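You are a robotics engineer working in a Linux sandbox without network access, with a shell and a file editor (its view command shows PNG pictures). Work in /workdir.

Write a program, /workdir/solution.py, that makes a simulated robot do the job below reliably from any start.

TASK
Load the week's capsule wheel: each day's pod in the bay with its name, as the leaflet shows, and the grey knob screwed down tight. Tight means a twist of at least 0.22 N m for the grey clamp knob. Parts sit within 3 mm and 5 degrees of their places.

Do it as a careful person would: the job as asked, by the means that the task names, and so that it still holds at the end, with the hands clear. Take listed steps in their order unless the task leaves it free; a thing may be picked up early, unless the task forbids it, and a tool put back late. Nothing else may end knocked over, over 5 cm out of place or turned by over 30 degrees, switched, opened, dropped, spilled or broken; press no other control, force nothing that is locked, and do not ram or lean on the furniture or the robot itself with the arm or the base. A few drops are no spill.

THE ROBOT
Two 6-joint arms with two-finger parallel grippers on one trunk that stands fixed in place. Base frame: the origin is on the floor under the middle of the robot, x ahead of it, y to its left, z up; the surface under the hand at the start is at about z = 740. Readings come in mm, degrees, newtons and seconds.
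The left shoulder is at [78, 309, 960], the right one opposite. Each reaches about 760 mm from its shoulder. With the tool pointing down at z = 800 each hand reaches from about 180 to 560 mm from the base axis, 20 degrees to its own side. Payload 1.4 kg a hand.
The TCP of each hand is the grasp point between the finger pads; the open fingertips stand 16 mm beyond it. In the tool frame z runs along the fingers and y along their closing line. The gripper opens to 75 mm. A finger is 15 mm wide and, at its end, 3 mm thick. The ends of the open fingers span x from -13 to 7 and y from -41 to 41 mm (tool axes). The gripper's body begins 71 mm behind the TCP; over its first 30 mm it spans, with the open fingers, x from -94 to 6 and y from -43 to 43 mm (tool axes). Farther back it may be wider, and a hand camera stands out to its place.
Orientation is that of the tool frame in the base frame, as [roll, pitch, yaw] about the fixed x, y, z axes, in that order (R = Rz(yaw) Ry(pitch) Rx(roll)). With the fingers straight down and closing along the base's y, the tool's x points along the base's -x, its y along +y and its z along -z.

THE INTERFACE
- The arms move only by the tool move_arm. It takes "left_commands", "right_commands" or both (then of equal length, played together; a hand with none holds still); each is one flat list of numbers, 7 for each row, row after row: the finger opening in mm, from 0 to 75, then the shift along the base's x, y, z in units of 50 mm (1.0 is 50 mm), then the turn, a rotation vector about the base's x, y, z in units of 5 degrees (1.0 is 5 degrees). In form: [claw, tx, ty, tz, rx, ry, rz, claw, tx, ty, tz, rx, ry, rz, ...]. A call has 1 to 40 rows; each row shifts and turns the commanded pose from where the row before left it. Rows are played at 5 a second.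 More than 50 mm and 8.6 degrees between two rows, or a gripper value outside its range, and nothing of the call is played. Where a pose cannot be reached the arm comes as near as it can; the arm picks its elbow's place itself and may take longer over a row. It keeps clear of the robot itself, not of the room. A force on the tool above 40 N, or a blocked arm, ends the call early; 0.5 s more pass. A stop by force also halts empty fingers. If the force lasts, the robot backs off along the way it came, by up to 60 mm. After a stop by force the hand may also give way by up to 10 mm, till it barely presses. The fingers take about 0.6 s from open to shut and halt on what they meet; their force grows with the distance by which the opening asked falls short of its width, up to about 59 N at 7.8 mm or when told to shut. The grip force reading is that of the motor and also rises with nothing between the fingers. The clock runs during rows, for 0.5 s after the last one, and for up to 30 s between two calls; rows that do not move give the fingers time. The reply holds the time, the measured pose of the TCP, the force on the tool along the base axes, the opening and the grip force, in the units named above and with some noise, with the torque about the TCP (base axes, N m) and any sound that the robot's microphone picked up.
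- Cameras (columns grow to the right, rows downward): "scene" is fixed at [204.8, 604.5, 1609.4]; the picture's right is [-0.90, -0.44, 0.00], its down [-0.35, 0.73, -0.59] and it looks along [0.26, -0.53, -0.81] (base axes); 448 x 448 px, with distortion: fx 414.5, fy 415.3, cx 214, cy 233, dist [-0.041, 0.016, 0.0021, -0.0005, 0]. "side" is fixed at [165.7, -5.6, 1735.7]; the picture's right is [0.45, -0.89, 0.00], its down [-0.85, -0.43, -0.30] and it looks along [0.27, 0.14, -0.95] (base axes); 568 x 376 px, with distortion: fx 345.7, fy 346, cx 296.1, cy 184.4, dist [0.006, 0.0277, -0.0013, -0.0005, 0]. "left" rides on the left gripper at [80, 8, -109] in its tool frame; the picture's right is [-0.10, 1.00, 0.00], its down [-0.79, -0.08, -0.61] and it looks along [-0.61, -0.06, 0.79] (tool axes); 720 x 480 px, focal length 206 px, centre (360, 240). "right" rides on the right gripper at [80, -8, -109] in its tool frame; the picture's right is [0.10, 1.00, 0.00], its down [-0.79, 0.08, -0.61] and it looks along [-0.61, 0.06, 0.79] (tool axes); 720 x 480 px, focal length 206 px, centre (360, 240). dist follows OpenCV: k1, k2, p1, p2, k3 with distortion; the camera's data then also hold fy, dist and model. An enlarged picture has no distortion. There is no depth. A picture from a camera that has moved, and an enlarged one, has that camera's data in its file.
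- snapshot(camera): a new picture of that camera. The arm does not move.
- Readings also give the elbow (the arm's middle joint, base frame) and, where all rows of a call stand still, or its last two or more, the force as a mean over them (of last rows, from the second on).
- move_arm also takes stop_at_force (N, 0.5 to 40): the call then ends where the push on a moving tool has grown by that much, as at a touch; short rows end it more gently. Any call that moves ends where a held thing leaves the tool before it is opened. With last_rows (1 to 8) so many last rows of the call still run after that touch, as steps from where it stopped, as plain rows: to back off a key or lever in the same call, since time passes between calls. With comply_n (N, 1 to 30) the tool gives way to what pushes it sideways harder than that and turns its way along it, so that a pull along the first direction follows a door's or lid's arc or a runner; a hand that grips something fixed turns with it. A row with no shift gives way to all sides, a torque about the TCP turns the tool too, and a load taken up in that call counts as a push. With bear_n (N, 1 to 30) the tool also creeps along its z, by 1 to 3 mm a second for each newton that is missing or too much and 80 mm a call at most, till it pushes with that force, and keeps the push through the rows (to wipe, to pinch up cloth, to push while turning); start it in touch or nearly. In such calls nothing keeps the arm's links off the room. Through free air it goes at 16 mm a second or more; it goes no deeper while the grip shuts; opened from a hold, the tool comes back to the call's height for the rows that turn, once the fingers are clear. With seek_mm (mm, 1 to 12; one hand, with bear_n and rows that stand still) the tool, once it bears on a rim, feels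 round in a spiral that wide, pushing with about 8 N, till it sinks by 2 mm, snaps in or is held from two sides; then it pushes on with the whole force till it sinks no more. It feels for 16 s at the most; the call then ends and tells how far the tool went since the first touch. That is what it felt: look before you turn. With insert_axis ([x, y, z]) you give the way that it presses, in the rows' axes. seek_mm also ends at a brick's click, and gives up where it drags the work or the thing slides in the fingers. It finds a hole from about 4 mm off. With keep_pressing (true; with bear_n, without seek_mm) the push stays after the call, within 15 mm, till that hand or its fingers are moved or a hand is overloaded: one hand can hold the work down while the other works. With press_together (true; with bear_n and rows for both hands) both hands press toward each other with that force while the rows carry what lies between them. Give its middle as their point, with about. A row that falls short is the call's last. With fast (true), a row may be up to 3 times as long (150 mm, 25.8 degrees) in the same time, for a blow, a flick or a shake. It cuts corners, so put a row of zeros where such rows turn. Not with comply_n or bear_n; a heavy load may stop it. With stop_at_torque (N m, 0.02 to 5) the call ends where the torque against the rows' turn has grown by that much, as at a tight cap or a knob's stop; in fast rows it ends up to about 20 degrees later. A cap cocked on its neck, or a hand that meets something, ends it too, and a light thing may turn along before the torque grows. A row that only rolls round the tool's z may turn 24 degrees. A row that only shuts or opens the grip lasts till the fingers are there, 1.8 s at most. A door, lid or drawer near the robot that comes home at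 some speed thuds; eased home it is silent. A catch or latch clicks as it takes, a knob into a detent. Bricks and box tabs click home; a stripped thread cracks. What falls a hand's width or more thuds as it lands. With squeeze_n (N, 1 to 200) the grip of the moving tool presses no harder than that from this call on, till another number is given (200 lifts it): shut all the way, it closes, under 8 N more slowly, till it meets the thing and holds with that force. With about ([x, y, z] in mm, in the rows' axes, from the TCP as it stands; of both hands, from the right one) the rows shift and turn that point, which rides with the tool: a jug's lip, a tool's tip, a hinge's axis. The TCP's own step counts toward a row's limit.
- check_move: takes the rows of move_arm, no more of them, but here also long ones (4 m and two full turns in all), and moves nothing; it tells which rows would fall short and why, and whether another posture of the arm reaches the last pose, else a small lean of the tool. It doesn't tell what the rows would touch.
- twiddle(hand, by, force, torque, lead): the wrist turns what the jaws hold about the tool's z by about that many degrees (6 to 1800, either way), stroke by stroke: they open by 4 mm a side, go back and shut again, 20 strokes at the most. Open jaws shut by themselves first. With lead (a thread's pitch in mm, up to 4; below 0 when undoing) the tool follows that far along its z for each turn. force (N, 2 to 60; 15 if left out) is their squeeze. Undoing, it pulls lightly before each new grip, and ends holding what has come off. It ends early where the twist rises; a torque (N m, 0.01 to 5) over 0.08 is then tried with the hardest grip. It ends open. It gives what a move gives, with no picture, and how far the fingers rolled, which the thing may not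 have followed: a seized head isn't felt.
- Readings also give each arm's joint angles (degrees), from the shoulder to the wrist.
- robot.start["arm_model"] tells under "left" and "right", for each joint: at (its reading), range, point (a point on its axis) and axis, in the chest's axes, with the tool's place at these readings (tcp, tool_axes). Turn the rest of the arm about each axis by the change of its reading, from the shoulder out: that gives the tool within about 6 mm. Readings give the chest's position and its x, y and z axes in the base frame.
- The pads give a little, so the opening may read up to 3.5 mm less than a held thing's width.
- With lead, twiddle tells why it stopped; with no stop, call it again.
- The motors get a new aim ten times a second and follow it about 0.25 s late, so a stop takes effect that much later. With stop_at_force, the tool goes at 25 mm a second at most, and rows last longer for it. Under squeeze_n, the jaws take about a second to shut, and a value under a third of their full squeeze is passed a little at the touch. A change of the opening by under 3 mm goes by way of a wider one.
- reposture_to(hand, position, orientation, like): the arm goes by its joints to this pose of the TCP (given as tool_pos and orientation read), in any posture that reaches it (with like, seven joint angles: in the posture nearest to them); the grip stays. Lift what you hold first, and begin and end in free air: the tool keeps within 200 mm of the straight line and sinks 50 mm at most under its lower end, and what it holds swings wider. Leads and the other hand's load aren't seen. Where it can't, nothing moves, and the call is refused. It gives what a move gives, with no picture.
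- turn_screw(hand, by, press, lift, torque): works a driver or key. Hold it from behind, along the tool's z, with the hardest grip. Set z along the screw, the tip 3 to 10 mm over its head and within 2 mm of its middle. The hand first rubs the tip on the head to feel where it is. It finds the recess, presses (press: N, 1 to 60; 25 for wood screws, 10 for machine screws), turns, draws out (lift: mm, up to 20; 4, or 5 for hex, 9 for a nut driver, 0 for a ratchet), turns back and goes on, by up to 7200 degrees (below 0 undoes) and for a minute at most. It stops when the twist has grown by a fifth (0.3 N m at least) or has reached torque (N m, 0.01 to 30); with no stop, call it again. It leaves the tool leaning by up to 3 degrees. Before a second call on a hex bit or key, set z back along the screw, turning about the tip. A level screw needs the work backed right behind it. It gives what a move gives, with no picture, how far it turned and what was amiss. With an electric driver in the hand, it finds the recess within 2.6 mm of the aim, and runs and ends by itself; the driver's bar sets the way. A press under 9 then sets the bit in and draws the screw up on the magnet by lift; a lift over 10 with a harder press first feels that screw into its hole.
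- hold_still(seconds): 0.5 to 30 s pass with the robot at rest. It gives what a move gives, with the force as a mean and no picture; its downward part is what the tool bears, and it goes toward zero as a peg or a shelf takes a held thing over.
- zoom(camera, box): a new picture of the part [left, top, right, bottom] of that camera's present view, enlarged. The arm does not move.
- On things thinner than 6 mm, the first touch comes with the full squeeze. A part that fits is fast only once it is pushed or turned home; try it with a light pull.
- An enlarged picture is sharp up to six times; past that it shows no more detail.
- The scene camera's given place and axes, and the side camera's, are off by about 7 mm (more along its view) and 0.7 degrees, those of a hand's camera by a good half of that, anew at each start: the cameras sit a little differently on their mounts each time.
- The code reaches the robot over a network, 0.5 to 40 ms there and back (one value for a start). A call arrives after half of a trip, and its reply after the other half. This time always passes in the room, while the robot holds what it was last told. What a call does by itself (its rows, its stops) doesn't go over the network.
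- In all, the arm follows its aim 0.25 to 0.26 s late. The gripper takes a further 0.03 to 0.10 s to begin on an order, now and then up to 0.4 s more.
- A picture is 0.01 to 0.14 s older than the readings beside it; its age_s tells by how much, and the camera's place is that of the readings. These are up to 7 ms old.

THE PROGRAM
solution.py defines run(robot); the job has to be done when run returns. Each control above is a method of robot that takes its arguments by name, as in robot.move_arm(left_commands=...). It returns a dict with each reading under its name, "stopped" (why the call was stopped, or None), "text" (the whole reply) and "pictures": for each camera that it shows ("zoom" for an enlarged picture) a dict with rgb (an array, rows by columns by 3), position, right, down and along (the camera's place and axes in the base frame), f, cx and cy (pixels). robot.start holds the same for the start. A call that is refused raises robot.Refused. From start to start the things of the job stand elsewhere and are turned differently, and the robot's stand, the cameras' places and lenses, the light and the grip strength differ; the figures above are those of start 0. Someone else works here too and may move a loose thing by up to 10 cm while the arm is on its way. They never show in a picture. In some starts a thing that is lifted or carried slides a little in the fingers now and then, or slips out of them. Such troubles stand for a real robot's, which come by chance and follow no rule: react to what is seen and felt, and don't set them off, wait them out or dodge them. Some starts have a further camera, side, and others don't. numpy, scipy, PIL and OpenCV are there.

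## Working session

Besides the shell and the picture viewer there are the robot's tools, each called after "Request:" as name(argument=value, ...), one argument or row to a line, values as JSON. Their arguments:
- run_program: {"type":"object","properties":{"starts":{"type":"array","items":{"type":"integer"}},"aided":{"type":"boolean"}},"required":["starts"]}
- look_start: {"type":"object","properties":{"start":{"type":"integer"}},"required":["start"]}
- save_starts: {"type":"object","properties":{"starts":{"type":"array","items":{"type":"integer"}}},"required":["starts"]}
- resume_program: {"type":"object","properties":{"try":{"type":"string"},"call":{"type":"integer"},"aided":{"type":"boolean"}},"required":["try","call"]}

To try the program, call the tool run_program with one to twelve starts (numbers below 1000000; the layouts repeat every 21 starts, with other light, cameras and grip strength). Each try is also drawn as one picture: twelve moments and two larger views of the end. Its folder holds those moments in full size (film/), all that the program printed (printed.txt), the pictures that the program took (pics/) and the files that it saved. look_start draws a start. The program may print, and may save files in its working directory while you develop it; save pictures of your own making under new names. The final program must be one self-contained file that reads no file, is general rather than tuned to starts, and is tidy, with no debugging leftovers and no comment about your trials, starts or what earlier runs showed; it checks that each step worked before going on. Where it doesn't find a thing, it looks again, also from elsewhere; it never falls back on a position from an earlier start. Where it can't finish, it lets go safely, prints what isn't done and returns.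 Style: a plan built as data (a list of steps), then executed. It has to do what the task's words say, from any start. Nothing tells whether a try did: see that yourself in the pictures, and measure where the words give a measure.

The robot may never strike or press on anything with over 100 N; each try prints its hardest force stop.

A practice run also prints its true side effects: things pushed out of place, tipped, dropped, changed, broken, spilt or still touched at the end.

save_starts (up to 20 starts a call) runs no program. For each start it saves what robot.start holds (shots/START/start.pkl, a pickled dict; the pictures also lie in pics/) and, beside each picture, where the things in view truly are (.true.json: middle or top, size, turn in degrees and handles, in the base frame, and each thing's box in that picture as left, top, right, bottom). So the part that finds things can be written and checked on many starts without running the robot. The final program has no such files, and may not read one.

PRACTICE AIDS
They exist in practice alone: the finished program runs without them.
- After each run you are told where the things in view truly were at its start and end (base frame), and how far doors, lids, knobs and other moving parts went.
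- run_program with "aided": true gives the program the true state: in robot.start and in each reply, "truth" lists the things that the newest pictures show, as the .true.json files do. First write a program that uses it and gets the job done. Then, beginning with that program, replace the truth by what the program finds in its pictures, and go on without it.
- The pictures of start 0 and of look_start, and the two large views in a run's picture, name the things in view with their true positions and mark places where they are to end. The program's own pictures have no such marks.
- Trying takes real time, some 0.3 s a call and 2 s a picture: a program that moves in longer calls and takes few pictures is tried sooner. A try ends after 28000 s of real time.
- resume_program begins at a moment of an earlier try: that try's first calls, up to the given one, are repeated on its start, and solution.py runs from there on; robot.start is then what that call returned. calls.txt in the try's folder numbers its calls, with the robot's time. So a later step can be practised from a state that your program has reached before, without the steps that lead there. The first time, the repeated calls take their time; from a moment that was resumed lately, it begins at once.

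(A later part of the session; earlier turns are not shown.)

```bash
cd /workdir; cat src/e_track.py src/f_parts.py
```

```text
# ---------------------------------------------------------------- pictures and edge fitting

class View:
    """One picture as a pinhole view; its camera's stated pose is only roughly right."""

    def __init__(self, picture):
        rgb, self.focal = np.asarray(picture["rgb"], np.uint8), float(picture["f"])
        self.centre = np.array([picture["cx"], picture["cy"]]) - 0.5
        if picture.get("dist") is not None:
            lens = np.array([[self.focal, 0, self.centre[0]], [0, self.focal, self.centre[1]], [0, 0, 1]])
            rgb = cv2.undistort(rgb, lens, np.asarray(picture["dist"], float))
        self.rgb = rgb.astype(np.float32)
        self.size = np.array(rgb.shape[1::-1])
        axes = np.column_stack([picture["right"], picture["down"], picture["along"]])
        self.stated = pose(picture["position"], Rotation.from_matrix(axes).as_matrix())

    def pixels(self, points):
        return points[..., :2] / np.maximum(points[..., 2:], 1e-3) * self.focal + self.centre

    def rays(self, pixels):
        flat = (np.asarray(pixels, float) - self.centre) / self.focal
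        return unit(np.concatenate([flat, np.ones_like(flat[..., :1])], -1))

    def shows(self, points, border=3):
        pixels = self.pixels(points)
        return (points[..., 2] > 5) & ((pixels > border) & (pixels < self.size - 1 - border)).all(-1)

    def colours(self, pixels):
        spots = pixels.astype(np.float32).reshape(len(pixels), -1, 2)
        found = cv2.remap(self.rgb, spots, None, cv2.INTER_LINEAR, borderMode=cv2.BORDER_REPLICATE)
        return found.reshape(pixels.shape[:-1] + (3,))


def in_sight(view, points, blockers):
    """Which points the view shows past the blockers (solids with margins), all in the camera's frame."""
    keep = view.shows(points)
    for solid, margin in blockers:
        keep &= ~solid.hides(np.zeros(3), points, margin)
    return keep


class Edges:
    """Sample points on a thing's edges, each with its direction, the side that faces away
    from the face it bounds, and the kind of contrast to expect there."""

    def __init__(self, points, tangents, outwards, kinds):
        self.points = points
        self.tangents = np.broadcast_to(tangents, points.shape)
        self.outwards = np.broadcast_to(outwards, points.shape)
        self.kinds = np.broadcast_to(kinds, len(points))

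    def __getitem__(self, keep):
        return Edges(self.points[keep], self.tangents[keep], self.outwards[keep], self.kinds[keep])

    @staticmethod
    def join(parts):
        return Edges(*(np.concatenate([getattr(part, name) for part in parts])
                       for name in ("points", "tangents", "outwards", "kinds")))

    def seen(self, view, T, blockers):
        return self[in_sight(view, apply(T, self.points), blockers)]

    def project(self, view, T):
        """Pixels, outward normals in the picture, and pixels per mm."""
        points = apply(T, self.points)
        pixels = view.pixels(points)
        tangents = unit(view.pixels(apply(T, self.points + 0.2 * self.tangents)) - pixels)
        normals = tangents[:, ::-1] * [1, -1]
        outwards = view.pixels(apply(T, self.points + 0.2 * self.outwards)) - pixels
        normals *= np.where((normals * outwards).sum(-1) < 0, -1, 1)[:, None]
        return pixels, normals, view.focal / points[:, 2]


DARKER, LIGHTER, EITHER, OUTLINE = range(4)


def edge_strength(view, edges, T, reach, blur):
    """Each sample's evidence of an edge, at steps of pixels along its normal."""
    pixels, normals, scale = edges.project(view, T)
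    scale = np.median(scale)
    blur = max(1.0, blur * scale)
    pitch = max(0.5, blur / 2)
    count = int(np.ceil(max(reach * scale, 2.5) / pitch))
    steps = pitch * np.arange(-count - 5, count + 6)
    sideways = np.linspace(-1, 1, 5) * max(1.5, 0.8 * scale)
    spots = (pixels[:, None, None] + steps[:, None, None] * normals[:, None, None]
             + sideways[:, None] * (normals[:, ::-1] * [1, -1])[:, None, None])
    colours = view.colours(spots).mean(2)
    light = colours.mean(-1)
    slope = gaussian_filter1d(light, blur / pitch, axis=1, order=1) / (
        gaussian_filter1d(light, blur / pitch, axis=1) + 25)
    chroma = colours / (light[..., None] + 15)
    vivid = norm(gaussian_filter1d(chroma, blur / pitch, axis=1, order=1))
    strength = np.choose(edges.kinds[:, None], [-slope, slope, np.abs(slope), vivid + 0.3 * np.abs(slope)])
    return pixels, normals, steps[4:-4], strength[:, 4:-4] * 2.5 * blur / pitch


def match_edges(view, edges, T, reach, blur):
    """Where the picture shows each sample's edge, with a weight from 0 to 1."""
    pixels, normals, steps, strength = edge_strength(view, edges, T, reach, blur)
    inner = strength[:, 1:-1]
    peaks = np.where((inner >= strength[:, :-2]) & (inner > strength[:, 2:]), inner, 0)
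    weights = peaks / (peaks + 0.1) * (peaks > 0.025)
    best = (np.sqrt(np.maximum(peaks, 0)) * np.exp(-0.7 * (steps[1:-1] / steps[-1]) ** 2)).argmax(1)
    rows = np.arange(len(best))
    before, at, after = (strength[rows, best + i] for i in range(3))
    between = np.clip(0.5 * (before - after) / np.minimum(before - 2 * at + after, -1e-9), -1, 1)
    offsets = steps[best + 1] + between * (steps[1] - steps[0])
    return pixels + offsets[:, None] * normals, normals, weights[rows, best]


class Fit:
    """A thing's fitted pose in the camera's frame, the share of its edges that agree with it,
    and the covariance of the pose's error (a step in the thing's own axes)."""

    def __init__(self, T, share=0.0, count=0, covariance=None):
        self.pose, self.share, self.count, self.covariance = T, share, count, covariance


def fit_edges(view, guess, edges_of, blockers, spread, reaches):
    """Refine a pose until the thing's edges lie on the picture's. The spread (six numbers, in
    the thing's own axes) tells how far the guess may be off; each reach is one round's search."""
    T, prior = guess, np.diag(1 / np.square(np.asarray(spread, float)))
    for reach in reaches:
        edges = edges_of(inv(T)[:3, 3]).seen(view, T, blockers)
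        if len(edges.points) < 12:
            return Fit(guess)
        found, normals, weights = match_edges(view, edges, T, reach, reach / 8)
        for tolerance in (reach, reach / 2, reach / 3, reach / 4):
            points = apply(T, edges.points)
            scale = view.focal / points[:, 2]
            misses = ((found - view.pixels(points)) * normals).sum(-1)
            pull = np.c_[normals, -(normals * points[:, :2]).sum(-1) / points[:, 2]] * scale[:, None]
            pull = pull @ T[:3, :3]
            jacobian = np.c_[pull, np.radians(np.cross(edges.points, pull))]
            trust = weights / (1 + (misses / np.maximum(tolerance * scale, 0.8)) ** 2) ** 2
            noise = np.maximum(1.5, 0.3 * reach * scale)
            information = jacobian.T @ (jacobian * (trust / noise ** 2)[:, None]) + prior
            drift = gap(np.eye(4), inv(guess) @ T)
            step = np.linalg.solve(information, jacobian.T @ (trust * misses / noise ** 2) - prior @ drift)
            T = T @ motion(step)
    agree = (weights > 0) & (np.abs(misses) < np.maximum(0.5 * scale, 1.2))
    return Fit(T, agree.mean(), agree.sum(), np.linalg.inv(information))


def best_shift(view, T, edges, shifts, blur):
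    """The pose, among T moved by the shifts (own axes), whose edges best meet the picture's."""
    _, normals, scale = edges.project(view, T)
    sigma = max(1.0, blur * np.median(scale))
    slopes = np.gradient(np.log(cv2.GaussianBlur(view.rgb, (0, 0), sigma) + 25), axis=(1, 0))
    pixels = view.pixels(apply(T, edges.points + shifts[:, None])).astype(np.float32)
    slope = 2.5 * sigma * sum(cv2.remap(slopes[i], pixels, None, cv2.INTER_LINEAR) * normals[:, i:i + 1] for i in (0, 1))
    light = slope.mean(-1)
    strength = np.choose(edges.kinds, [-light, light, np.abs(light), np.abs(slope).max(-1)])
    return T @ pose(shifts[(strength / (np.abs(strength) + 0.15)).sum(1).argmax()])


def grid(reach, spacing):
    steps = np.arange(-reach, reach + 1e-6, spacing)
    return np.array([(x, y, 0) for x in steps for y in steps])


# ---------------------------------------------------------------- the gripper (tool frame)

PAD = np.array([-3.0, 0.0, 8.0])  # the middle of the part of a finger that grips
WIDE = 75.0
FINGER_SECTIONS = ((16, -7, 2.5), (-13, -31, 7.5), (-62, -73, 28))  # z, back edge's x, thickness
FINGER_FRONT = 6.5
HOUSING = box((-94, -62, -105), (8, 62, -62))


def finger_solids(opening):
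    return [Solid([(x, side * (opening / 2 + y), z) for z, back, thickness in sections
                   for x in (back, FINGER_FRONT) for y in (0, thickness)])
            for side in (1, -1) for sections in (FINGER_SECTIONS[:2], FINGER_SECTIONS[1:])]


def gripper_cloud(opening, camera):
    """Points on the fingers, the housing, the wrist and the camera, for clearance checks."""
    levels, backs, thicknesses = np.array(FINGER_SECTIONS[::-1]).T
    points = []
    for z in (16, 9, 2, -6, -14, -24, -36, -49, -62):
        back, thickness = np.interp(z, levels, backs), np.interp(z, levels, thicknesses)
        points += [(x, side * (opening / 2 + y), z) for x in np.linspace(back, FINGER_FRONT, 4)
                   for side in (1, -1) for y in (0, thickness)]
    points += itertools.product((-94, -60, -26, 8), (-62, -20, 20, 62), (-64, -100))
    wrist = [ring(36, z, 8) + (-44, 0, 0) for z in (-130, -170)]
    lens = camera[:3, 3] + (box((-12, -12, -23), (12, 12, 1)).corners @ camera[:3, :3].T)
    stalk = along(np.array([0, 0, -120.0]), lens.mean(0), 20)
    return np.vstack([points, *wrist, lens, stalk])


def finger_edges(opening):
    """The fingers' outline as the hand's camera sees it."""
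    outline = (((6.3, 2.3, 15), (6.3, 7.5, -14), 1, 1.3), ((6.3, 7.5, -14), (6.3, 23.4, -51), 1, 2),
               ((6.3, 0, 15), (-6.7, 0, 15), -1, 1.5), ((-6.7, 0, 15), (-39.9, 1.3, -25), -1, 2))
    parts = []
    for side in (1, -1):
        place = lambda point: (np.array(point) + (0, opening / 2, 0)) * (1, side, 1)
        for start, end, facing, spacing in outline:
            start, end = place(start), place(end)
            parts.append(Edges(along(start, end, spacing, 3), unit(end - start), (0, side * facing, 0), LIGHTER))
        parts.append(Edges(along(place((5.9, 0, 15)), place((5.9, 2.3, 15)), 0.4, 0.5),
                           (0, 1, 0), (0, 0, 1), LIGHTER))
    return Edges.join(parts)


# ---------------------------------------------------------------- the wheel and its board
# The wheel's frame is the world frame: its origin is on the board under the stud, and
# Monday's bay, marked by two red dots, lies along -x. The week runs clockwise from there.

UP = np.array([0.0, 0.0, 1.0])
BAY_ANGLE = 360 / 7
WHEEL_RADIUS, BAY_FLOOR, WALL_TOP, POD_TOP, STUD_TOP = 100.0, 14.0, 22.0, 42.0, 56.0
BOARD_LOW, BOARD_HIGH, TABLE = np.array([-110, -315]), np.array([210, 315]), -12.0
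TABLE_HEIGHT = 740.0  # over the floor
POST = [cylinder(9, 0, 38, 8), cylinder(4.2, 0, STUD_TOP, 8)]
WHEEL = [cylinder(WHEEL_RADIUS + 1, 0, BAY_FLOOR), Solid(np.r_[ring(84, 0, 7), ring(84, WALL_TOP, 7)]), *POST]
SURFACES = [box((-1000, -1500, -100), (1000, 1500, TABLE)), box((*BOARD_LOW, TABLE), (*BOARD_HIGH, 0))]
PIN = cylinder(5, 0, 6, 6).moved(pose((70, 170, 0)))
LEAFLET = Solid([(x, y, z) for y in (-330, 330) for x, z in ((222, TABLE), (700, TABLE), (400, 330))])
RED_DOTS = np.array([turn(2, 180 + angle) @ (89.5, 0, BAY_FLOOR) for angle in (-16.5, 16.5)])


def wall_edges():
    inner, outer = (ring(apothem / np.cos(np.pi / 7), WALL_TOP, 7) for apothem in (29.9, 74))
    parts = []
    for i in range(7):
        for start, end in ((inner[i], inner[i - 1]), (outer[i], outer[i - 1]), (inner[i], outer[i])):
            tangent = unit(end - start)
            for outward in (np.cross(tangent, UP), np.cross(UP, tangent)):
                parts.append(Edges(along(start, end, 4, 4) + 1.4 * outward, tangent, outward, DARKER))
    return Edges.join(parts)


WALL_EDGES = wall_edges()


def rim_edges(eye):
    outward = ring(1, 0, 140)
    sight = eye - ring(WHEEL_RADIUS, BAY_FLOOR, 140)
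    chamfer_hidden = -(sight * outward).sum(-1) > sight[:, 2]
    rim = np.where(chamfer_hidden[:, None], (WHEEL_RADIUS - 2) * outward + BAY_FLOOR * UP,
                   WHEEL_RADIUS * outward + (BAY_FLOOR - 2) * UP)
    return Edges(rim, np.cross(UP, outward), outward, DARKER)


def wheel_edges(eye):
    return Edges.join([WALL_EDGES, rim_edges(eye)])


# ---------------------------------------------------------------- the loose parts

class Grips:
    """Ways to hold a part: the tool's pose in the part's frame, the width held, and a cost."""

    def __init__(self, poses, widths, costs):
        self.poses, self.widths, self.costs = np.array(poses), np.array(widths), np.array(costs)

    @classmethod
    def around(cls, families):
        """For each closing line, the hand coming from every side, either way round."""
        grips = []
        for closing, zero, width, cost, pad_at in families:
            for sign, pitch in itertools.product((1, -1), range(0, 360, 5)):
                approach = spin(pitch * np.array(closing)) @ zero
                across = sign * np.array(closing)
                rotation = np.column_stack([np.cross(across, approach), across, approach])
                grips.append((pose(pad_at(approach) - rotation @ PAD, rotation), width, cost))
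        return cls(*zip(*grips))


class Pod:
    """Origin in the middle, x toward the long face, z toward the lid with the day's name."""

    HALF, DEPTH = 14.0, 40
    PLAN = np.array([(20, -32.4, 0), (20, 32.4, 0), (-20, 13.15, 0), (-20, -13.15, 0)])
    SIDES = unit(np.roll(PLAN, -1, 0) - PLAN)
    NORMALS = np.cross(SIDES, UP)
    solids = [Solid(np.r_[PLAN + HALF * UP, PLAN - HALF * UP])]
    cloud = np.vstack([along(a, b, 9) + z * UP for a, b in zip(PLAN, np.roll(PLAN, -1, 0)) for z in (-14, 14)])
    radius, spread = 40.0, (10, 10, 10, 6, 6, 6)
    rests = [np.eye(3), turn(0, 180), turn(1, 90), *(turn(1, 90) @ turn(2, s * (90 + BAY_ANGLE / 2)) for s in (1, -1))]

    def __init__(self, day, index, hue, hue_spread, saturation):
        self.name, self.hue, self.hue_spread, self.saturation = day + " pod", hue, hue_spread, saturation
        self.goal = pose(rotation=turn(2, 180 - index * BAY_ANGLE)) @ pose((52, 0, BAY_FLOOR + self.HALF))
        self.goals = self.goal[None]
        self.pose, self.placed, self.failures = None, False, []

    def is_seated(self, T):
        miss = gap(self.goal, T)
        return norm(miss[:2]) < 3 and abs(miss[2]) < 3 and norm(miss[3:]) < 5

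    @classmethod
    def edges(cls, eye):
        """The outline and the creases of the rounded prism; its body is a little inside its lid."""
        parts = []

        def add(start, end, first, second, rounding, inset, spacing):
            tangent, corner = unit(end - start), (first + second) / (1 + first @ second)
            points = along(start, end, spacing, 2 + rounding) - rounding * corner - inset
            sight = unit(eye - points.mean(0))
            if (first @ sight) * (second @ sight) < 0:
                outward = unit(np.cross(tangent, sight))
                outward *= np.sign(outward @ corner)
                parts.append(Edges(points + rounding * outward, tangent, outward, OUTLINE))
            elif first[2] > 0 and min(first @ sight, second @ sight) > 0.2:
                parts.append(Edges(points + rounding * unit(corner), tangent, second - first, EITHER)[::2])

        for i, (start, normal) in enumerate(zip(cls.PLAN, cls.NORMALS)):
            end, before, lift = cls.PLAN[(i + 1) % 4], cls.NORMALS[i - 1], cls.HALF * UP
            add(start + lift, end + lift, UP, normal, 1.0, 0, 2)
            add(start - lift, end - lift, -UP, normal, 2.3, 0.5 * normal, 2)
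            add(start - 15 * UP, start + 13 * UP, before, normal, 3.2, 0.5 * (before + normal) / (1 + before @ normal), 1.5)
        return Edges.join(parts)


def pod_grips():
    """Across the parallel faces, across lid and base, or across a slanted face and the far corner."""
    high = lambda approach: -approach[2] * (19 - 11 * approach[2] ** 2) * UP
    families = [((1, 0, 0), -UP, Pod.DEPTH, 0.0, lambda approach: high(approach) - 6 * approach * (0, 1, 0)),
                ((0, 0, 1), (1, 0, 0), 28, 0.3, lambda approach: (3, 0, 0) - 11 * approach)]
    for normal, corner in ((Pod.NORMALS[1], Pod.PLAN[0]), (Pod.NORMALS[3], Pod.PLAN[1])):
        middle = 0.94 * corner + 28 * normal
        families.append((normal, -UP, 57, 0.4, lambda approach, at=middle: at + high(approach)))
    return Grips.around(families)


Pod.grips = pod_grips()
WEEK = [  # each day's hue, how far that may stray, and its least saturation
    ("Monday", 3, 14, 0.45), ("Tuesday", 25, 10, 0.52), ("Wednesday", 50, 12, 0.5), ("Thursday", 130, 30, 0.3),
    ("Friday", 218, 14, 0.45), ("Saturday", 272, 24, 0.3), ("Sunday", 330, 19, 0.18)]
FIRST_TURN = 60  # given to the knob before the hand first lets it go


class Knob:
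    """Origin in the middle of the underside; a wide flange below a hub with a threaded hole."""

    FLANGE, HUB, TOP = 4.0, 15.25, 22.0
    name, radius, spread = "clamp knob", 40.0, (15, 15, 15, 6, 6, 0.01)
    solids = [cylinder(40, 0, FLANGE), cylinder(15.5, 0, TOP, 12)]
    cloud = np.r_[ring(40, 0, 24), ring(22, 0, 12), ring(15.5, TOP, 12)]
    rests = [np.eye(3)]
    goals = pose(STUD_TOP * UP, turn(2, range(0, 360, 15)))

    def __init__(self):
        self.grips = Grips.around([(turn(2, heading)[1], -UP, 30, 0.0, self.pad_at) for heading in range(0, 180, 15)])
        self.pose, self.placed, self.failures = None, False, []

    @staticmethod
    def pad_at(approach):
        return (15 - 3 * approach[2]) * UP

    @classmethod
    def edges(cls, eye):
        outward = ring(1, 0, 96)
        tangents, parts = np.cross(UP, outward), []
        for radius, z, stride in ((cls.radius, cls.FLANGE, 1), (cls.HUB, cls.TOP, 2)):
            points = radius * outward + z * UP
            side_seen = (unit(eye - points) * outward).sum(-1) > 0.15
            parts.append(Edges(points, tangents, outward, np.where(side_seen, DARKER, OUTLINE))[::stride])
        parts[0] = parts[0][~cls.solids[1].hides(eye, parts[0].points, 1)]
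        parts.append(Edges(4.1 * outward + cls.TOP * UP, tangents, -outward, DARKER)[::4])
        return Edges.join(parts)
```

```bash
cd /workdir; cat src/g_arm.py src/h_plan.py
```

```text
# ---------------------------------------------------------------- an arm with its camera

class Setback(Exception):
    """A step did not work out; the job looks again and starts that part anew."""


class Arm:
    """The joints' readings are off by degrees, so every look at the wheel refines a model of
    those errors (a Kalman filter). The poses that go in and out are true ones, in the world."""

    BASE, ZERO, SAG, TOOL, SLACK = (slice(6 * i, 6 * i + 6) for i in range(5))
    DOUBT = np.array([(40, 40, 12, 0.3, 0.3, 6), (1.5,) * 6, (0, 0.1, 0.1, 0.25, 0.2, 0),
                      (1.5, 1.5, 1.5, 0.5, 0.5, 0.5), (0.15, 0.06, 0.08, 0.1, 0.12, 0.1)]).ravel()
    USUAL_SAG = (0, 0.15, 0.15, 0.45, 0.3, 0)
    DRAG = np.array([0.14, 0.35, 0.3, 0.25, 0.25, 0.22])  # how far a moving joint trails its aim

    def __init__(self, robot, side):
        self.robot, self.side, self.reply = robot, side, robot.start
        self.linkage = Linkage(robot.start["arm_model"][side], np.array(robot.start["chest position"]))
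        self.wide = View(robot.start["pictures"][side])
        self.mount = inv(self.read) @ self.wide.stated
        self.aim, self.claw = self.read, WIDE
        self.base = pose((TABLE - TABLE_HEIGHT) * UP)
        self.errors, self.doubt = np.zeros(30), np.diag(self.DOUBT ** 2)
        self.errors[self.SAG] = self.USUAL_SAG
        self.last_looked = self.joints
        self.white, self.knows_mount = np.ones(3), False
        self.find_fingers(self.wide)

    def reading(self, name):
        return np.asarray(self.reply[f"{self.side}_{name}"], float)

    @property
    def read(self):
        rotation = Rotation.from_euler("xyz", self.reading("orientation"), degrees=True)
        return pose(self.reading("tool_pos"), rotation.as_matrix())

    @property
    def joints(self):
        return self.linkage.inverse(self.read)[0]

    @property
    def width(self):
        return float(self.reading("grip_width"))

    @property
    def pose(self):
        return self.truly(self.joints, self.errors)

    @property
    def camera(self):
        return self.pose @ self.mount

    # The model of the errors

    def slack_left(self, q):
        return np.exp(-np.abs(q - self.last_looked) / 8)

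    def bend(self, q, errors):
        return errors[self.ZERO] + errors[self.SAG] * self.linkage.levers(q) + errors[self.SLACK] * self.slack_left(q)

    def truly(self, q, errors):
        tool = self.linkage.forward(q + self.bend(q, errors))
        return motion(errors[self.BASE]) @ self.base @ tool @ motion(errors[self.TOOL])

    def own(self, T):
        return inv(motion(self.errors[self.BASE]) @ self.base) @ T @ inv(motion(self.errors[self.TOOL]))

    def room(self, T):
        return self.linkage.inverse(self.own(T), self.errors[self.ZERO])[1]

    def joints_for(self, T):
        q = true = self.linkage.inverse(self.own(T))[0]
        for _ in range(3):
            q = true - self.bend(q, self.errors)
        return q

    def rebase(self, wheel):
        """Start anew from a wheel that was found at this pose in what was the world so far."""
        self.base = inv(wheel) @ motion(self.errors[self.BASE]) @ self.base
        self.errors[self.BASE] = 0
        self.doubt[self.BASE, self.BASE] += np.diag(np.square([40, 40, 0, 0, 0, 6]))

    def learn(self, wheel):
        """Take in a fit of the wheel, made from where the arm stands now."""
        q, kept = self.joints, np.ones(30)
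        kept[self.SLACK] = self.slack_left(q)
        self.last_looked, self.errors = q, self.errors * kept
        self.doubt = self.doubt * np.outer(kept, kept) + np.diag((1 - kept ** 2) * self.DOUBT ** 2)
        self.doubt[self.SLACK, self.SLACK] += 0.05 ** 2 * np.eye(6)
        noise = wheel.covariance + np.diag(np.square([0.1, 0.1, 0.2, 0.08, 0.08, 0.05]))
        miss_of = lambda errors: gap(np.eye(4), self.truly(q, errors) @ self.mount @ wheel.pose)
        errors = self.errors
        for _ in range(3):
            miss = miss_of(errors)
            jacobian = np.array([miss_of(errors + 0.01 * step) - miss for step in np.eye(30)]).T / 0.01
            expected = jacobian @ self.doubt @ jacobian.T + noise
            if errors is self.errors and miss @ np.linalg.solve(expected, miss) > 30:  # the wheel has slid
                self.doubt[self.BASE, self.BASE] += np.diag(np.square(miss * (1, 1, 0, 0, 0, 1)))
            gain = self.doubt @ jacobian.T @ np.linalg.inv(jacobian @ self.doubt @ jacobian.T + noise)
            errors = self.errors - gain @ (miss + jacobian @ (self.errors - errors))
        self.errors, self.doubt = errors, self.doubt - gain @ jacobian @ self.doubt

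    # Moving

    def play(self, aims, still=1, **options):
        """Command these poses, one a row; returns why the arm stopped early, if it did."""
        aims = [*aims, *[aims[-1] if len(aims) else self.aim] * still]
        for first in range(0, len(aims), 40):
            chunk = aims[first:first + 40]
            steps = np.array([gap(a, b) for a, b in zip([self.aim, *chunk], chunk)])
            rows = np.c_[np.full(len(chunk), self.claw), steps[:, :3] / 50, steps[:, 3:] / 5]
            self.reply = self.robot.move_arm(**{f"{self.side}_commands": rows.ravel().tolist()}, **options)
            if self.reply["stopped"]:
                passed = [nudged(start, step * part) for start, step in zip([self.aim, *chunk], steps)
                          for part in np.linspace(0, 1, 11)]
                self.aim = min(passed, key=lambda T: norm(gap(T, self.read) * (1, 1, 1, 2, 2, 2)))
                return self.reply["stopped"]
            self.aim = chunk[-1]

    def follow(self, path, stride, **options):
        """Go through the joint angles of a path, by at most the stride (mm) a row, easing in and out."""
        path = np.array([self.linkage.inverse(self.aim)[0], *path])
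        fine = np.concatenate([np.linspace(a, b, 20, endpoint=False) for a, b in zip(path, path[1:])] + [path[-1:]])
        poses = self.linkage.forward(fine)
        steps = np.array([gap(a, b) for a, b in zip(poses, poses[1:])])
        rows = np.r_[0, np.cumsum(np.maximum(norm(steps[:, :3]) / stride, norm(steps[:, 3:]) / min(stride, 7.8)))]
        count = int(np.ceil(rows[-1])) + (rows[-1] > 1.5) + (rows[-1] == 0)
        pace = np.ones(count)
        pace[[0, -1]] = 0.5
        marks = rows[-1] * np.cumsum(pace) / pace.sum()
        return self.play(self.linkage.forward(np.stack([np.interp(marks, rows, q) for q in fine.T], -1)), **options)

    def led(self, goal):
        """The joints' aim that brings them to the goal against their friction."""
        way, lead = goal - self.joints, self.linkage.inverse(self.aim)[0] - self.joints
        sliding = np.minimum(np.abs(way) / 0.4, 1)
        return goal + sliding * np.sign(way) * self.DRAG + (1 - sliding) * np.clip(lead, -self.DRAG, self.DRAG)

    def glide(self, T, stride=15.0, **options):
        """Take the tool to T along a straight line."""
        start, whole = self.pose, gap(self.pose, T)
        count = int(max(norm(whole[:3]) / 15, norm(whole[3:]) / 10)) + 1
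        path = [self.joints_for(nudged(start, whole * i / count)) for i in range(1, count + 1)]
        lead = self.led(path[-1]) - path[-1]
        return self.follow(np.array(path) + lead, stride, **options)

    def nudge(self, step, stride=5.0, **options):
        """Change the aim by a small step, given in the world's axes."""
        change = self.joints_for(nudged(self.pose, step)) - self.joints
        return self.follow([self.linkage.inverse(self.aim)[0] + change], stride, **options)

    def settle(self, T, within=1.0):
        """Correct what friction left over, by the readings alone."""
        for _ in range(3):
            miss = gap(self.pose, T)
            if max(norm(miss[:2]), abs(miss[2]) / 2.5, norm(miss[3:])) < within:
                return
            self.nudge(0.85 * miss, still=0)

    def lower(self, T, rise, lead=None):
        """Come down to T from above, every joint from one side, so that friction leaves much the
        same error each time. Returns the lead that would have cancelled this time's error."""
        top, goal = self.joints_for(shifted(T, rise * UP)), self.joints_for(T)
        idle = np.abs(goal - top) < 1.2
        if lead is None:
            lead = np.where(idle, 1, np.sign(goal - top)) * self.DRAG
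        run_up = top - idle * np.sign(lead) * 4 * self.DRAG
        above = self.joints_for(shifted(self.pose, max(T[2, 3] + rise - self.pose[2, 3], 0) * UP))
        self.stop_check(self.follow([above, run_up], 12, still=0))
        self.stop_check(self.follow([top + lead, goal + lead], 4))
        return np.sign(lead) * np.clip(np.sign(lead) * (lead + 0.8 * (goal - self.joints)), 0.01, 4 * self.DRAG)

    def stop_check(self, why):
        if why:
            raise Setback(why)

    def set_claw(self, opening, **options):
        self.claw = float(opening)
        return self.play([], **options)

    # Looking

    def blockers(self):
        """The hand's own parts in its camera's frame, each with a margin."""
        return [(solid.moved(inv(self.mount)), 2.0) for solid in (*finger_solids(self.width), HOUSING)]

    def snapshot(self):
        return View(self.robot.snapshot(camera=self.side)["pictures"][self.side])

    def zoom(self, points):
        """An enlarged picture that holds these points of the world."""
        pixels = np.clip(self.wide.pixels(apply(inv(self.camera), points)), 0, self.wide.size)
        low, high = pixels.min(0), pixels.max(0)
        half = self.wide.size * np.clip(((high - low) / self.wide.size).max(), 1 / 6, 1) / 2
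        middle = np.clip((low + high) / 2, half, self.wide.size - half)
        reply = self.robot.zoom(camera=self.side, box=np.r_[middle - half, middle + half].tolist())
        return View(reply["pictures"]["zoom"])

    def find_fingers(self, view):
        """Learn where the camera sits on the hand, from how it sees the open fingers."""
        edges, guess = finger_edges(self.width), inv(self.mount)
        shifts = np.array(list(itertools.product(range(-12, 13, 2), range(-8, 9), range(-12, 13, 2))), float)
        fit = fit_edges(view, best_shift(view, guess, edges, shifts, 1.0), lambda eye: edges, [],
                        (8, 8, 8, 0.4, 0.4, 0.4), (3, 2, 1.5, 1))
        if fit.share > 0.6:
            self.mount, self.knows_mount = inv(fit.pose), True


# ---------------------------------------------------------------- planning a part's way home

HOVER = 40.0
PICK_ROOM, PLACE_ROOM = 9.0, 4.0  # the gap beside a part for each open finger


def clearance(poses, cloud, solids):
    """For each pose, how far the cloud of points stays from the solids."""
    points = apply(poses, cloud)
    return np.min([solid.distance(points).min(-1) for solid in solids], axis=0)


def resting(part, rotation, spot):
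    """The part's pose when it stands, so turned, on a spot of the board or the table."""
    return pose(np.asarray(spot) - (part.cloud @ rotation.T)[:, 2].min() * UP, rotation)


def way_in(tool):
    """The direction in which open fingers come and go: upward, but between their own planes."""
    closing = tool[..., :3, 1]
    return unit(UP - closing * closing[..., 2:])


def opening_for(width, room):
    return float(min(width + 2 * room, WIDE))


class Transfer:
    """One pick and place: who holds the part how (the tool in the part's frame), and where it goes."""

    def __init__(self, arm, part, grip, width, target, final):
        self.arm, self.part, self.grip, self.width, self.target, self.final = arm, part, grip, width, target, final

    def tool_for(self, place):
        return place @ self.grip

    @property
    def place(self):
        """Where the part is while it is held."""
        return self.arm.pose @ inv(self.grip)


class Planner:
    """Finds the cheapest chain of transfers from a part's place to its goal. Between two
    transfers the part stands on a free spot, where either arm can take it anew."""

    def __init__(self, arms, scene, part, held=None):
        self.arms, self.part, self.held, self.board = arms, part, held, scene.board
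        self.obstacles = scene.obstacles(part)
        grips = part.grips
        self.grips = grips if held is None else Grips([*grips.poses, held.grip], [*grips.widths, held.width], [*grips.costs, 0])

    def stands(self):
        """Poses in which the part could stand on free spots, and a cost for how crowded they are."""
        on_board = [(x, y, 0) for x in (-65, -20, 25, 70) for y in range(-270, 271, 30)]
        on_table = [(BOARD_LOW[0] - 55, y, TABLE) for y in range(-270, 271, 45)]
        spots = apply(self.board, on_board + on_table)
        room = clearance(pose(spots + 3 * UP), np.zeros((1, 3)), self.obstacles[2:]) - self.part.radius
        chosen = []
        for i in np.argsort(norm(spots[:, :2] + (60, 0)) - 2 * np.minimum(room, 45)):
            if room[i] > 14 and len(chosen) < 10 and (norm(spots[chosen] - spots[i]) > 65).all():
                chosen.append(i)
        rests = self.part.rests[:1] if tilt_of(self.part.pose) < 45 else self.part.rests
        stands = [(resting(self.part, turn(2, yaw) @ rest, spots[i]), max(40 - room[i], 0) / 100)
                  for i in chosen for rest in rests for yaw in range(0, 360, 30)]
        return [place for place, _ in stands], np.array([cost for _, cost in stands])

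    def reach_costs(self, arm, places, least_room):
        """The cost of each grip at each place, by the hand's slant and the joints' room."""
        tools = places[:, None] @ self.grips.poses
        slant, askew = 180 - tilt_of(tools), np.degrees(np.arcsin(np.minimum(np.abs(tools[..., 2, 1]), 1)))
        likely = (slant < 66) & (askew < 40)
        room = np.minimum(arm.room(tools[likely]), arm.room(shifted(tools[likely], HOVER * UP)) + 1)
        costs = np.full(likely.shape, np.inf)
        costs[likely] = np.where(room > least_room, 0.06 * np.maximum(10 - room, 0) + 0.6 * np.maximum(3 - room, 0), np.inf)
        return costs + 0.5 + (slant / 55) ** 2 + (askew / 40) ** 2 + self.grips.costs / 2

    def goal_costs(self, arm):
        """A pod goes in by its parallel faces; the knob needs room for a first turn."""
        goals = self.part.goals
        if isinstance(self.part, Pod):
            return self.reach_costs(arm, goals, 0) + np.where(self.grips.widths == Pod.DEPTH, 0, np.inf)
        return np.maximum(*(self.reach_costs(arm, goals @ pose(rotation=turn(2, -angle)), 0) for angle in (0, FIRST_TURN)))

    def clutter_costs(self, arm, place, grips, final):
        """The cost of how closely the hand passes other things, for some grips at one place."""
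        tools, costs = place @ self.grips.poses[grips], np.empty(len(grips))
        for width in np.unique(self.grips.widths[grips]):
            same = self.grips.widths[grips] == width
            cloud = gripper_cloud(opening_for(width, PLACE_ROOM if final else PICK_ROOM), arm.mount)
            free = np.min([clearance(shifted(tools[same], lift * way_in(tools[same])), cloud, self.obstacles)
                           for lift in (0, 15)], axis=0)
            own = clearance(tools[same], cloud, [solid.moved(place) for solid in self.part.solids])
            tight = (np.maximum((3.5 if final else 8) - free, 0) / 5) ** 2 + 1.5 * np.maximum(0.5 - free, 0)
            costs[same] = np.where((free > -3) & (own > 0), tight, np.inf)
        return costs

    def first_costs(self, arm):
        """A held part stays in its grip; a grip like one that failed at this place costs more."""
        if self.held:
            return np.r_[np.full(len(self.grips.costs) - 1, np.inf), 0 if arm is self.held.arm else np.inf]
        costs = self.reach_costs(arm, self.part.pose[None], -2)[0]
        for failure in self.part.failures:
            unlike = norm((self.grips.poses - failure.grip)[:, :3, :3].reshape(-1, 9))
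            costs += 0.5 * (failure.arm is arm) * np.exp(-(unlike / 0.5) ** 2)
        return costs

    def next_transfer(self, home=True):
        """The first transfer of the way home, or else of the way to any free spot; None if there is none."""
        stands, crowding = self.stands()
        places = np.array([self.part.pose, *stands, *self.part.goals])
        first_goal = len(stands) + 1
        costs = np.stack([np.vstack([self.first_costs(arm), self.reach_costs(arm, places[1:first_goal], 0) + crowding[:, None],
                                     self.goal_costs(arm)]) for arm in self.arms], 1)
        checked = {(0, hand) for hand in range(len(self.arms)) if self.held}
        while True:
            remaining = np.where((np.arange(len(places)) >= first_goal) == home, 0, np.inf)
            for _ in range(5 if home else 1):
                onward = (costs[1:] + remaining[1:, None, None]).min(0)
                if home:
                    remaining[:first_goal] = (costs[:first_goal] + onward).min((1, 2))
            if np.isinf((costs[0] + onward).min()):
                return None
            legs, at = [], 0
            while not legs or (home and at < first_goal and len(legs) < 5):
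                hand, grip = np.unravel_index((costs[at] + onward).argmin(), onward.shape)
                legs.append((at, 1 + (costs[1:, hand, grip] + remaining[1:]).argmin(), hand, grip))
                at = legs[-1][1]
            unchecked = {(place, hand) for start, end, hand, _ in legs for place in (start, end)} - checked
            if not unchecked:
                _, end, hand, grip = legs[0]
                return Transfer(self.arms[hand], self.part, self.grips.poses[grip], self.grips.widths[grip],
                                places[end], end >= first_goal)
            for at, hand in unchecked:
                grips = np.flatnonzero(np.isfinite(costs[at, hand]))
                costs[at, hand, grips] += self.clutter_costs(self.arms[hand], places[at], grips, at >= first_goal)
            checked |= unchecked
```

```bash
cd /workdir; cat src/i_find.py src/j_scene.py
```

```text
# ---------------------------------------------------------------- finding things in a picture

REACHES = (4, 3, 2, 1.5, 1.2)
FAR_REACHES = (8, 6, *REACHES)
WHEEL_SPREAD = (20, 20, 20, 8, 8, 8)
WORK_ZONE = np.array([(200, -650), (830, 750)])  # in the robot's base frame


def find_discs(view, arm, height, radii):
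    """The spots of the work zone, at that height, that best show a level round outline, with its radius."""
    cell = min(radii) / 20
    spots = apply(arm.base, np.stack(np.meshgrid(*(np.arange(*span, cell) for span in WORK_ZONE.T), 0), -1)[:, :, 0])
    spots[..., 2] = height
    points = apply(inv(arm.camera), spots)
    light = cv2.GaussianBlur(np.log(view.colours(view.pixels(points)) + 25), (0, 0), 1.0)
    slope = np.gradient(light, axis=1) + 1j * np.gradient(light, axis=0)
    field = (slope ** 2).sum(-1) / ((np.abs(slope) ** 2).sum(-1) + 0.02 ** 2) * view.shows(points)
    offset = np.add.outer(1j * np.arange(-35, 36), np.arange(-35, 36))
    scores = []
    for radius in radii:
        band = np.exp(-(np.abs(offset) - radius / cell) ** 2 / 2)
        kernel = band / band.sum() * np.exp(2j * np.angle(offset))
        scores.append(cv2.filter2D(field.real, -1, kernel.real) + cv2.filter2D(field.imag, -1, kernel.imag))
    score = np.max(scores, axis=0)
    peaks = np.argwhere((score == cv2.dilate(score, np.ones((21, 21)))) & (score > 0.15))
    peaks = [tuple(peak) for peak in sorted(peaks, key=lambda peak: -score[tuple(peak)])]
    blockers = arm.blockers()
    return [(spots[peak], radii[np.argmax([layer[peak] for layer in scores])]) for peak in peaks
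            if not any(solid.hides(np.zeros(3), points[peak]) for solid, _ in blockers)]


def track(view, guess, edges_of, blockers, spread, reach):
    """Fit a thing's edges after searching sideways for them, up to the reach."""
    edges = edges_of(inv(guess)[:3, 3]).seen(view, guess, blockers)
    if len(edges.points) < 24:
        return Fit(guess)
    start = best_shift(view, guess, edges[::2], grid(reach, max(1, reach / 22)), max(0.7, reach / 30))
    return fit_edges(view, start, edges_of, blockers, spread, FAR_REACHES)


def fit_whole_wheel(view, guess, blockers):
    """Fit the wheel however it is turned: the walls fix it up to a bay, the red dots mark Monday."""
    rim = fit_edges(view, guess, rim_edges, blockers, (40, 40, 40, 6, 6, 0.01), (24, 18, 12, 8, 6)).pose
    fit = max((track(view, start @ pose(rotation=turn(2, yaw)), wheel_edges, blockers, WHEEL_SPREAD, 14)
               for start in (guess, rim) for yaw in np.arange(0, BAY_ANGLE, 6.5)), key=lambda fit: fit.share)
    fit = fit_edges(view, fit.pose, wheel_edges, blockers, WHEEL_SPREAD, FAR_REACHES)
    bays = fit.pose @ pose(rotation=turn(2, BAY_ANGLE * np.arange(7)))
    colours = view.colours(view.pixels(apply(bays, RED_DOTS)))
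    redness = (colours[..., 0] / (colours[..., 1:].max(-1) + 10)).min(1)
    return bays[redness.argmax()] if fit.share > 0.4 and redness.max() > 1.1 * np.sort(redness)[-2] else None


def white_of(view, wheel):
    """The camera's colour cast, from the white rim of the wheel."""
    points = apply(wheel, ring(84, BAY_FLOOR, 70))
    colours = view.colours(view.pixels(points[view.shows(points)]))
    colours = colours[(colours.max(1) < 250) & (colours.min(1) > 0.55 * colours.max(1))]
    if len(colours) < 10:
        return np.ones(3)
    white = np.median(colours[colours.sum(1) >= np.median(colours.sum(1))], axis=0)
    return white / white.max()


def tinted(pod, colours, white, strictness=1.0):
    """Which pixels of a picture have the pod's colour."""
    hue, saturation, value = cv2.split(cv2.cvtColor(colours / np.float32(255 * white), cv2.COLOR_RGB2HSV))
    return ((np.abs((hue - pod.hue + 180) % 360 - 180) < pod.hue_spread)
            & (saturation > strictness * pod.saturation) & (value > 0.1))


class Blob:
    """The outline of a patch of colour, measured in mm as if it lay at the given height."""

    def __init__(self, view, camera, hull, height):
        rays = view.rays(hull)
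        self.axes = Rotation.align_vectors([unit(rays.min(0) + rays.max(0))], [UP])[0].as_matrix()
        sight = camera[:3, :3] @ self.axes[:, 2]
        self.distance = (height - camera[2, 3]) / min(sight[2], -0.05)
        self.spot = camera[:3, 3] + self.distance * sight
        self.outline = (rays @ self.axes)[:, :2] / (rays @ self.axes)[:, 2:] * self.distance
        self.misfit = abs(np.log((cv2.contourArea(np.float32(self.outline)) + 1) / 2300))


def pod_blobs(view, camera, white, pod, height):
    """The patches that have the pod's colour and about its size, the likeliest first."""
    smooth, blobs = cv2.GaussianBlur(view.rgb, (0, 0), 0.8), []
    brush = np.ones((1 + 2 * int(view.focal / 400),) * 2, np.uint8)
    for strictness in (0.8, 1.0, 1.2, 1.45):
        mask = cv2.morphologyEx(np.uint8(tinted(pod, smooth, white, strictness)), cv2.MORPH_OPEN, brush)
        contours = cv2.findContours(mask, cv2.RETR_EXTERNAL, cv2.CHAIN_APPROX_SIMPLE)[0]
        blobs += [Blob(view, camera, cv2.convexHull(contour)[:, 0], height) for contour in contours
                  if cv2.contourArea(contour) > 12]
    return sorted((blob for blob in blobs if blob.misfit < 1.3), key=lambda blob: blob.misfit)


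def pod_attitudes():
    """The ways a pod may lie, each with how unusual it is."""
    rotations, oddities = [], []
    for rest, tilts in zip(Pod.rests[::2], ((0, 10, 20, 30, 45), (0, 15), (0, 15))):
        for tilt in tilts:
            for way in np.arange(0, 360, 30 if tilt > 15 else 45) if tilt else [0]:
                rotations.append(turn(2, np.arange(0, 360, 5)) @ turn(2, way) @ turn(1, tilt) @ turn(2, -way) @ rest)
                oddities += 72 * [0.15 * (tilt > 0) + 0.15 * (tilt > 30) + 0.15 * (rest[2, 2] < 0.5)]
    return np.concatenate(rotations), np.array(oddities)


ATTITUDES, ODDITIES = pod_attitudes()
POD_CORE = np.array([(x, side * y, z) for x, y in ((18.3, 29.8), (-18.3, 12.1))
                     for side in (1, -1) for z in (12.3, -12.3)])  # the pod less its rounding


def pod_guesses(blob, camera, count):
    """Distinct poses (camera frame) in which a pod is as wide as the blob in every direction."""
    ways = ring(1, 0, 36)[:, :2]
    rotations = blob.axes.T @ camera[:3, :3].T @ ATTITUDES
    corners = POD_CORE @ rotations.transpose(0, 2, 1)
    models = ((corners[..., :2] / (1 + corners[..., 2:] / blob.distance)) @ ways.T).max(1) + 1.7
    seen = (blob.outline @ ways.T).max(0)
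    centred = np.eye(36) - ways @ ways.T / 18
    shapes, shape = models @ centred, seen @ centred
    scales = (shapes @ shape / (shapes ** 2).sum(1))[:, None]
    costs = norm(shape - scales * shapes) / 6 + ODDITIES + 3 * np.abs(np.log(scales[:, 0]))
    middles = np.c_[(seen - scales * models) @ ways / 18, np.full(len(scales), blob.distance)] / scales
    poses, guesses = pose(middles @ blob.axes.T, blob.axes @ rotations), []
    for T in poses[np.argsort(costs)[:400]]:
        if len(guesses) < count and all(norm(gap(T, other)[3:]) > 22 for other in guesses):
            guesses.append(T)
    return guesses


POD_LABEL = np.array([(x, y * (18 + 0.45 * x), Pod.HALF) for x in np.linspace(-12, 16, 15) for y in np.linspace(-1, 1, 15)])


def colours_at(view, points, blockers):
    keep = in_sight(view, points, blockers)
    return view.colours(view.pixels(points))[keep]


def lid_up(view, T, blockers, known):
    """A pod's outline is the same either way up; the white name tells the lid from the base."""
    flipped = T @ pose(rotation=turn(0, 180))
    if known is not None:
        return T if T[:3, 2] @ known[:3, 2] > 0 else flipped
    facing, averted = (T, flipped) if inv(T)[2, 3] > 0 else (flipped, T)
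    colours = colours_at(view, apply(facing, POD_LABEL), blockers)
    if len(colours) < 80:
        return facing
    low, high = np.percentile(colours.min(1), (25, 93))
    return facing if high - low > 0.15 * (high + 20) else averted


# ---------------------------------------------------------------- what is known of the table

class Scene:
    def __init__(self):
        self.pods = [Pod(day, index, *colour) for index, (day, *colour) in enumerate(WEEK)]
        self.knob = Knob()
        self.parts = [*self.pods, self.knob]
        self.board, self.held = np.eye(4), None

    def solids(self, without=None):
        if self.held:
            self.held.part.pose = self.held.place
        return [solid.moved(part.pose) for part in self.parts
                if part is not without and part.pose is not None for solid in part.solids]

    def obstacles(self, without=None):
        """The table and the board, then all that stands on them."""
        return [solid.moved(self.board) for solid in (*SURFACES, PIN, LEAFLET)] + WHEEL + self.solids(without)

    def blockers(self, arm, without=None, fixed=POST):
        camera = inv(arm.camera)
        return arm.blockers() + [(solid.moved(camera), 1.5) for solid in fixed + self.solids(without)]

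    # The wheel

    def see_wheel(self, arm):
        """Look at the wheel where it is expected and calibrate the arm by it; returns the view."""
        guess, blockers = inv(arm.camera), self.blockers(arm)
        if len(rim_edges(arm.camera[:3, 3]).seen(arm.wide, guess, blockers).points) < 50:
            return None
        view = arm.zoom(ring(WHEEL_RADIUS + 15, 10, 12))
        fit = fit_edges(view, guess, wheel_edges, blockers, WHEEL_SPREAD, REACHES)
        if fit.share < 0.85:
            fit = max(fit, track(view, guess, wheel_edges, blockers, WHEEL_SPREAD, 33), key=lambda fit: fit.share)
            fit = fit_edges(view, fit.pose, wheel_edges, blockers, WHEEL_SPREAD, REACHES)
        if fit.share < 0.65:
            return None
        arm.learn(fit)
        return view

    def find_wheel(self, arm):
        """Search all that the arm sees for the wheel; returns where it stood in the world so far."""
        for spot, radius in find_discs(arm.snapshot(), arm, BAY_FLOOR, range(84, 135, 5))[:3]:
            view, blockers = arm.zoom(ring(radius + 25, 0, 12) + spot), arm.blockers()
            middle = spot + (1 - WHEEL_RADIUS / radius) * (arm.camera[:3, 3] - spot)
            T = fit_whole_wheel(view, inv(arm.camera) @ pose(middle - BAY_FLOOR * UP), blockers)
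            if T is None:
                continue
            blockers += [(solid.moved(T @ part.pose), 1.5) for part in self.parts if part.placed for solid in part.solids]
            fit = fit_edges(view, T, wheel_edges, blockers, WHEEL_SPREAD, REACHES)
            if fit.share > 0.6:
                found = arm.camera @ fit.pose
                found = pose(found[:3, 3] * (1, 1, 0), turn(2, heading_of(found)))
                arm.rebase(found)
                arm.learn(fit)
                arm.white = white_of(view, fit.pose)
                return found

    def check_bays(self, arm, view):
        """Take every pod that the view shows out of its seat as loose again; returns those seen seated."""
        seated = []
        for pod in self.pods:
            guess, blockers = inv(arm.camera) @ pod.goal, self.blockers(arm, pod, WHEEL)
            if pod.placed and len(Pod.edges(inv(guess)[:3, 3]).seen(view, guess, blockers).points) > 50:
                fit = fit_edges(view, guess, Pod.edges, blockers, (3, 3, 3, 3, 3, 3), REACHES)
                if fit.share > 0.5 and pod.is_seated(arm.camera @ fit.pose):
                    seated.append(pod)
                else:
                    pod.placed = False
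        return seated

    # The loose parts

    def measure(self, arm, part, spot, known=None):
        """Enlarge a spot and measure the part's pose there; None if it is not there."""
        view, camera = arm.zoom(np.r_[ring(55, -12, 8), ring(55, 20, 8)] + spot), arm.camera
        blockers = self.blockers(arm, part, WHEEL)
        guess = inv(camera) @ (pose(spot) if known is None else known)
        fits = [] if known is None else [fit_edges(view, guess, part.edges, blockers, part.spread, REACHES)]
        if not fits or fits[0].share < 0.85:
            if part is self.knob or known is not None:
                fits.append(track(view, guess, part.edges, blockers, part.spread, 22))
            if part is not self.knob:
                blobs = [blob for blob in pod_blobs(view, camera, arm.white, part, spot[2]) if norm(blob.spot - spot) < 60]
                fits += [fit_edges(view, start, Pod.edges, blockers, part.spread, REACHES)
                         for blob, count in zip(blobs, (4, 2, 1)) for start in pod_guesses(blob, camera, count)]
        for fit in sorted((fit for fit in fits if fit.share > 0.6), key=lambda fit: -fit.share * fit.count ** 0.25):
            if part is self.knob:
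                return camera @ fit.pose
            colours = colours_at(view, apply(fit.pose, 0.6 * Pod.cloud), blockers)
            if len(colours) > 10 and tinted(part, colours[None], arm.white, 0.6).mean() > 0.4:
                return camera @ lid_up(view, fit.pose, blockers, None if known is None else guess)

    def grounded(self, arm, part, T):
        """From afar the distance is the least certain: slide T along the line of sight till it rests."""
        sight = T[:3, 3] - arm.camera[:3, 3]
        poses = pose(T[:3, 3] + np.linspace(-0.06, 0.06, 61)[:, None] * sight, T[:3, :3])
        obstacles = self.obstacles(part)
        touching = clearance(poses, part.cloud, obstacles[:2] + WHEEL[:1]) < 0
        if touching[0]:
            return None
        if norm(T[:2, 3]) > WHEEL_RADIUS and touching.any():
            return poses[touching.argmax()]
        return T if clearance(T[None], part.cloud, obstacles)[0] < 10 else None

    def candidates(self, arm, view, part):
        """The spots of a wide view that may hold the part, the likeliest first."""
        if part is self.knob:
            spots = [spot for spot, _ in find_discs(view, arm, 0, (38.5, 41))]
        else:
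            spots = [blob.spot for blob in pod_blobs(view, arm.camera, arm.white, part, 10)]
        chosen = []
        for spot in spots:
            own = apply(inv(arm.base), spot)[:2]
            in_zone = ((WORK_ZONE[0] < own) & (own < WORK_ZONE[1])).all()
            printed = apply(inv(self.board), spot)[0] > BOARD_HIGH[0] + 35
            if in_zone and not printed and all(norm(spot - other) > 25 for other in chosen):
                chosen.append(spot)
        return chosen[:4]

    def search(self, arms, parts):
        """Locate the parts from where the arms stand; returns those that were not found."""
        views = [arm.snapshot() for arm in arms]
        for part in parts:
            sightings = [(rank + norm(spot - arm.camera[:3, 3]) / 400, arm, spot) for arm, view in zip(arms, views)
                         for rank, spot in enumerate(self.candidates(arm, view, part))]
            part.pose = None
            for _, arm, spot in sorted(sightings, key=lambda sighting: sighting[0]):
                T = self.measure(arm, part, spot)
                part.pose = None if T is None else self.grounded(arm, part, T)
                if part.pose is not None:
                    break
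        return [part for part in parts if part.pose is None]
```

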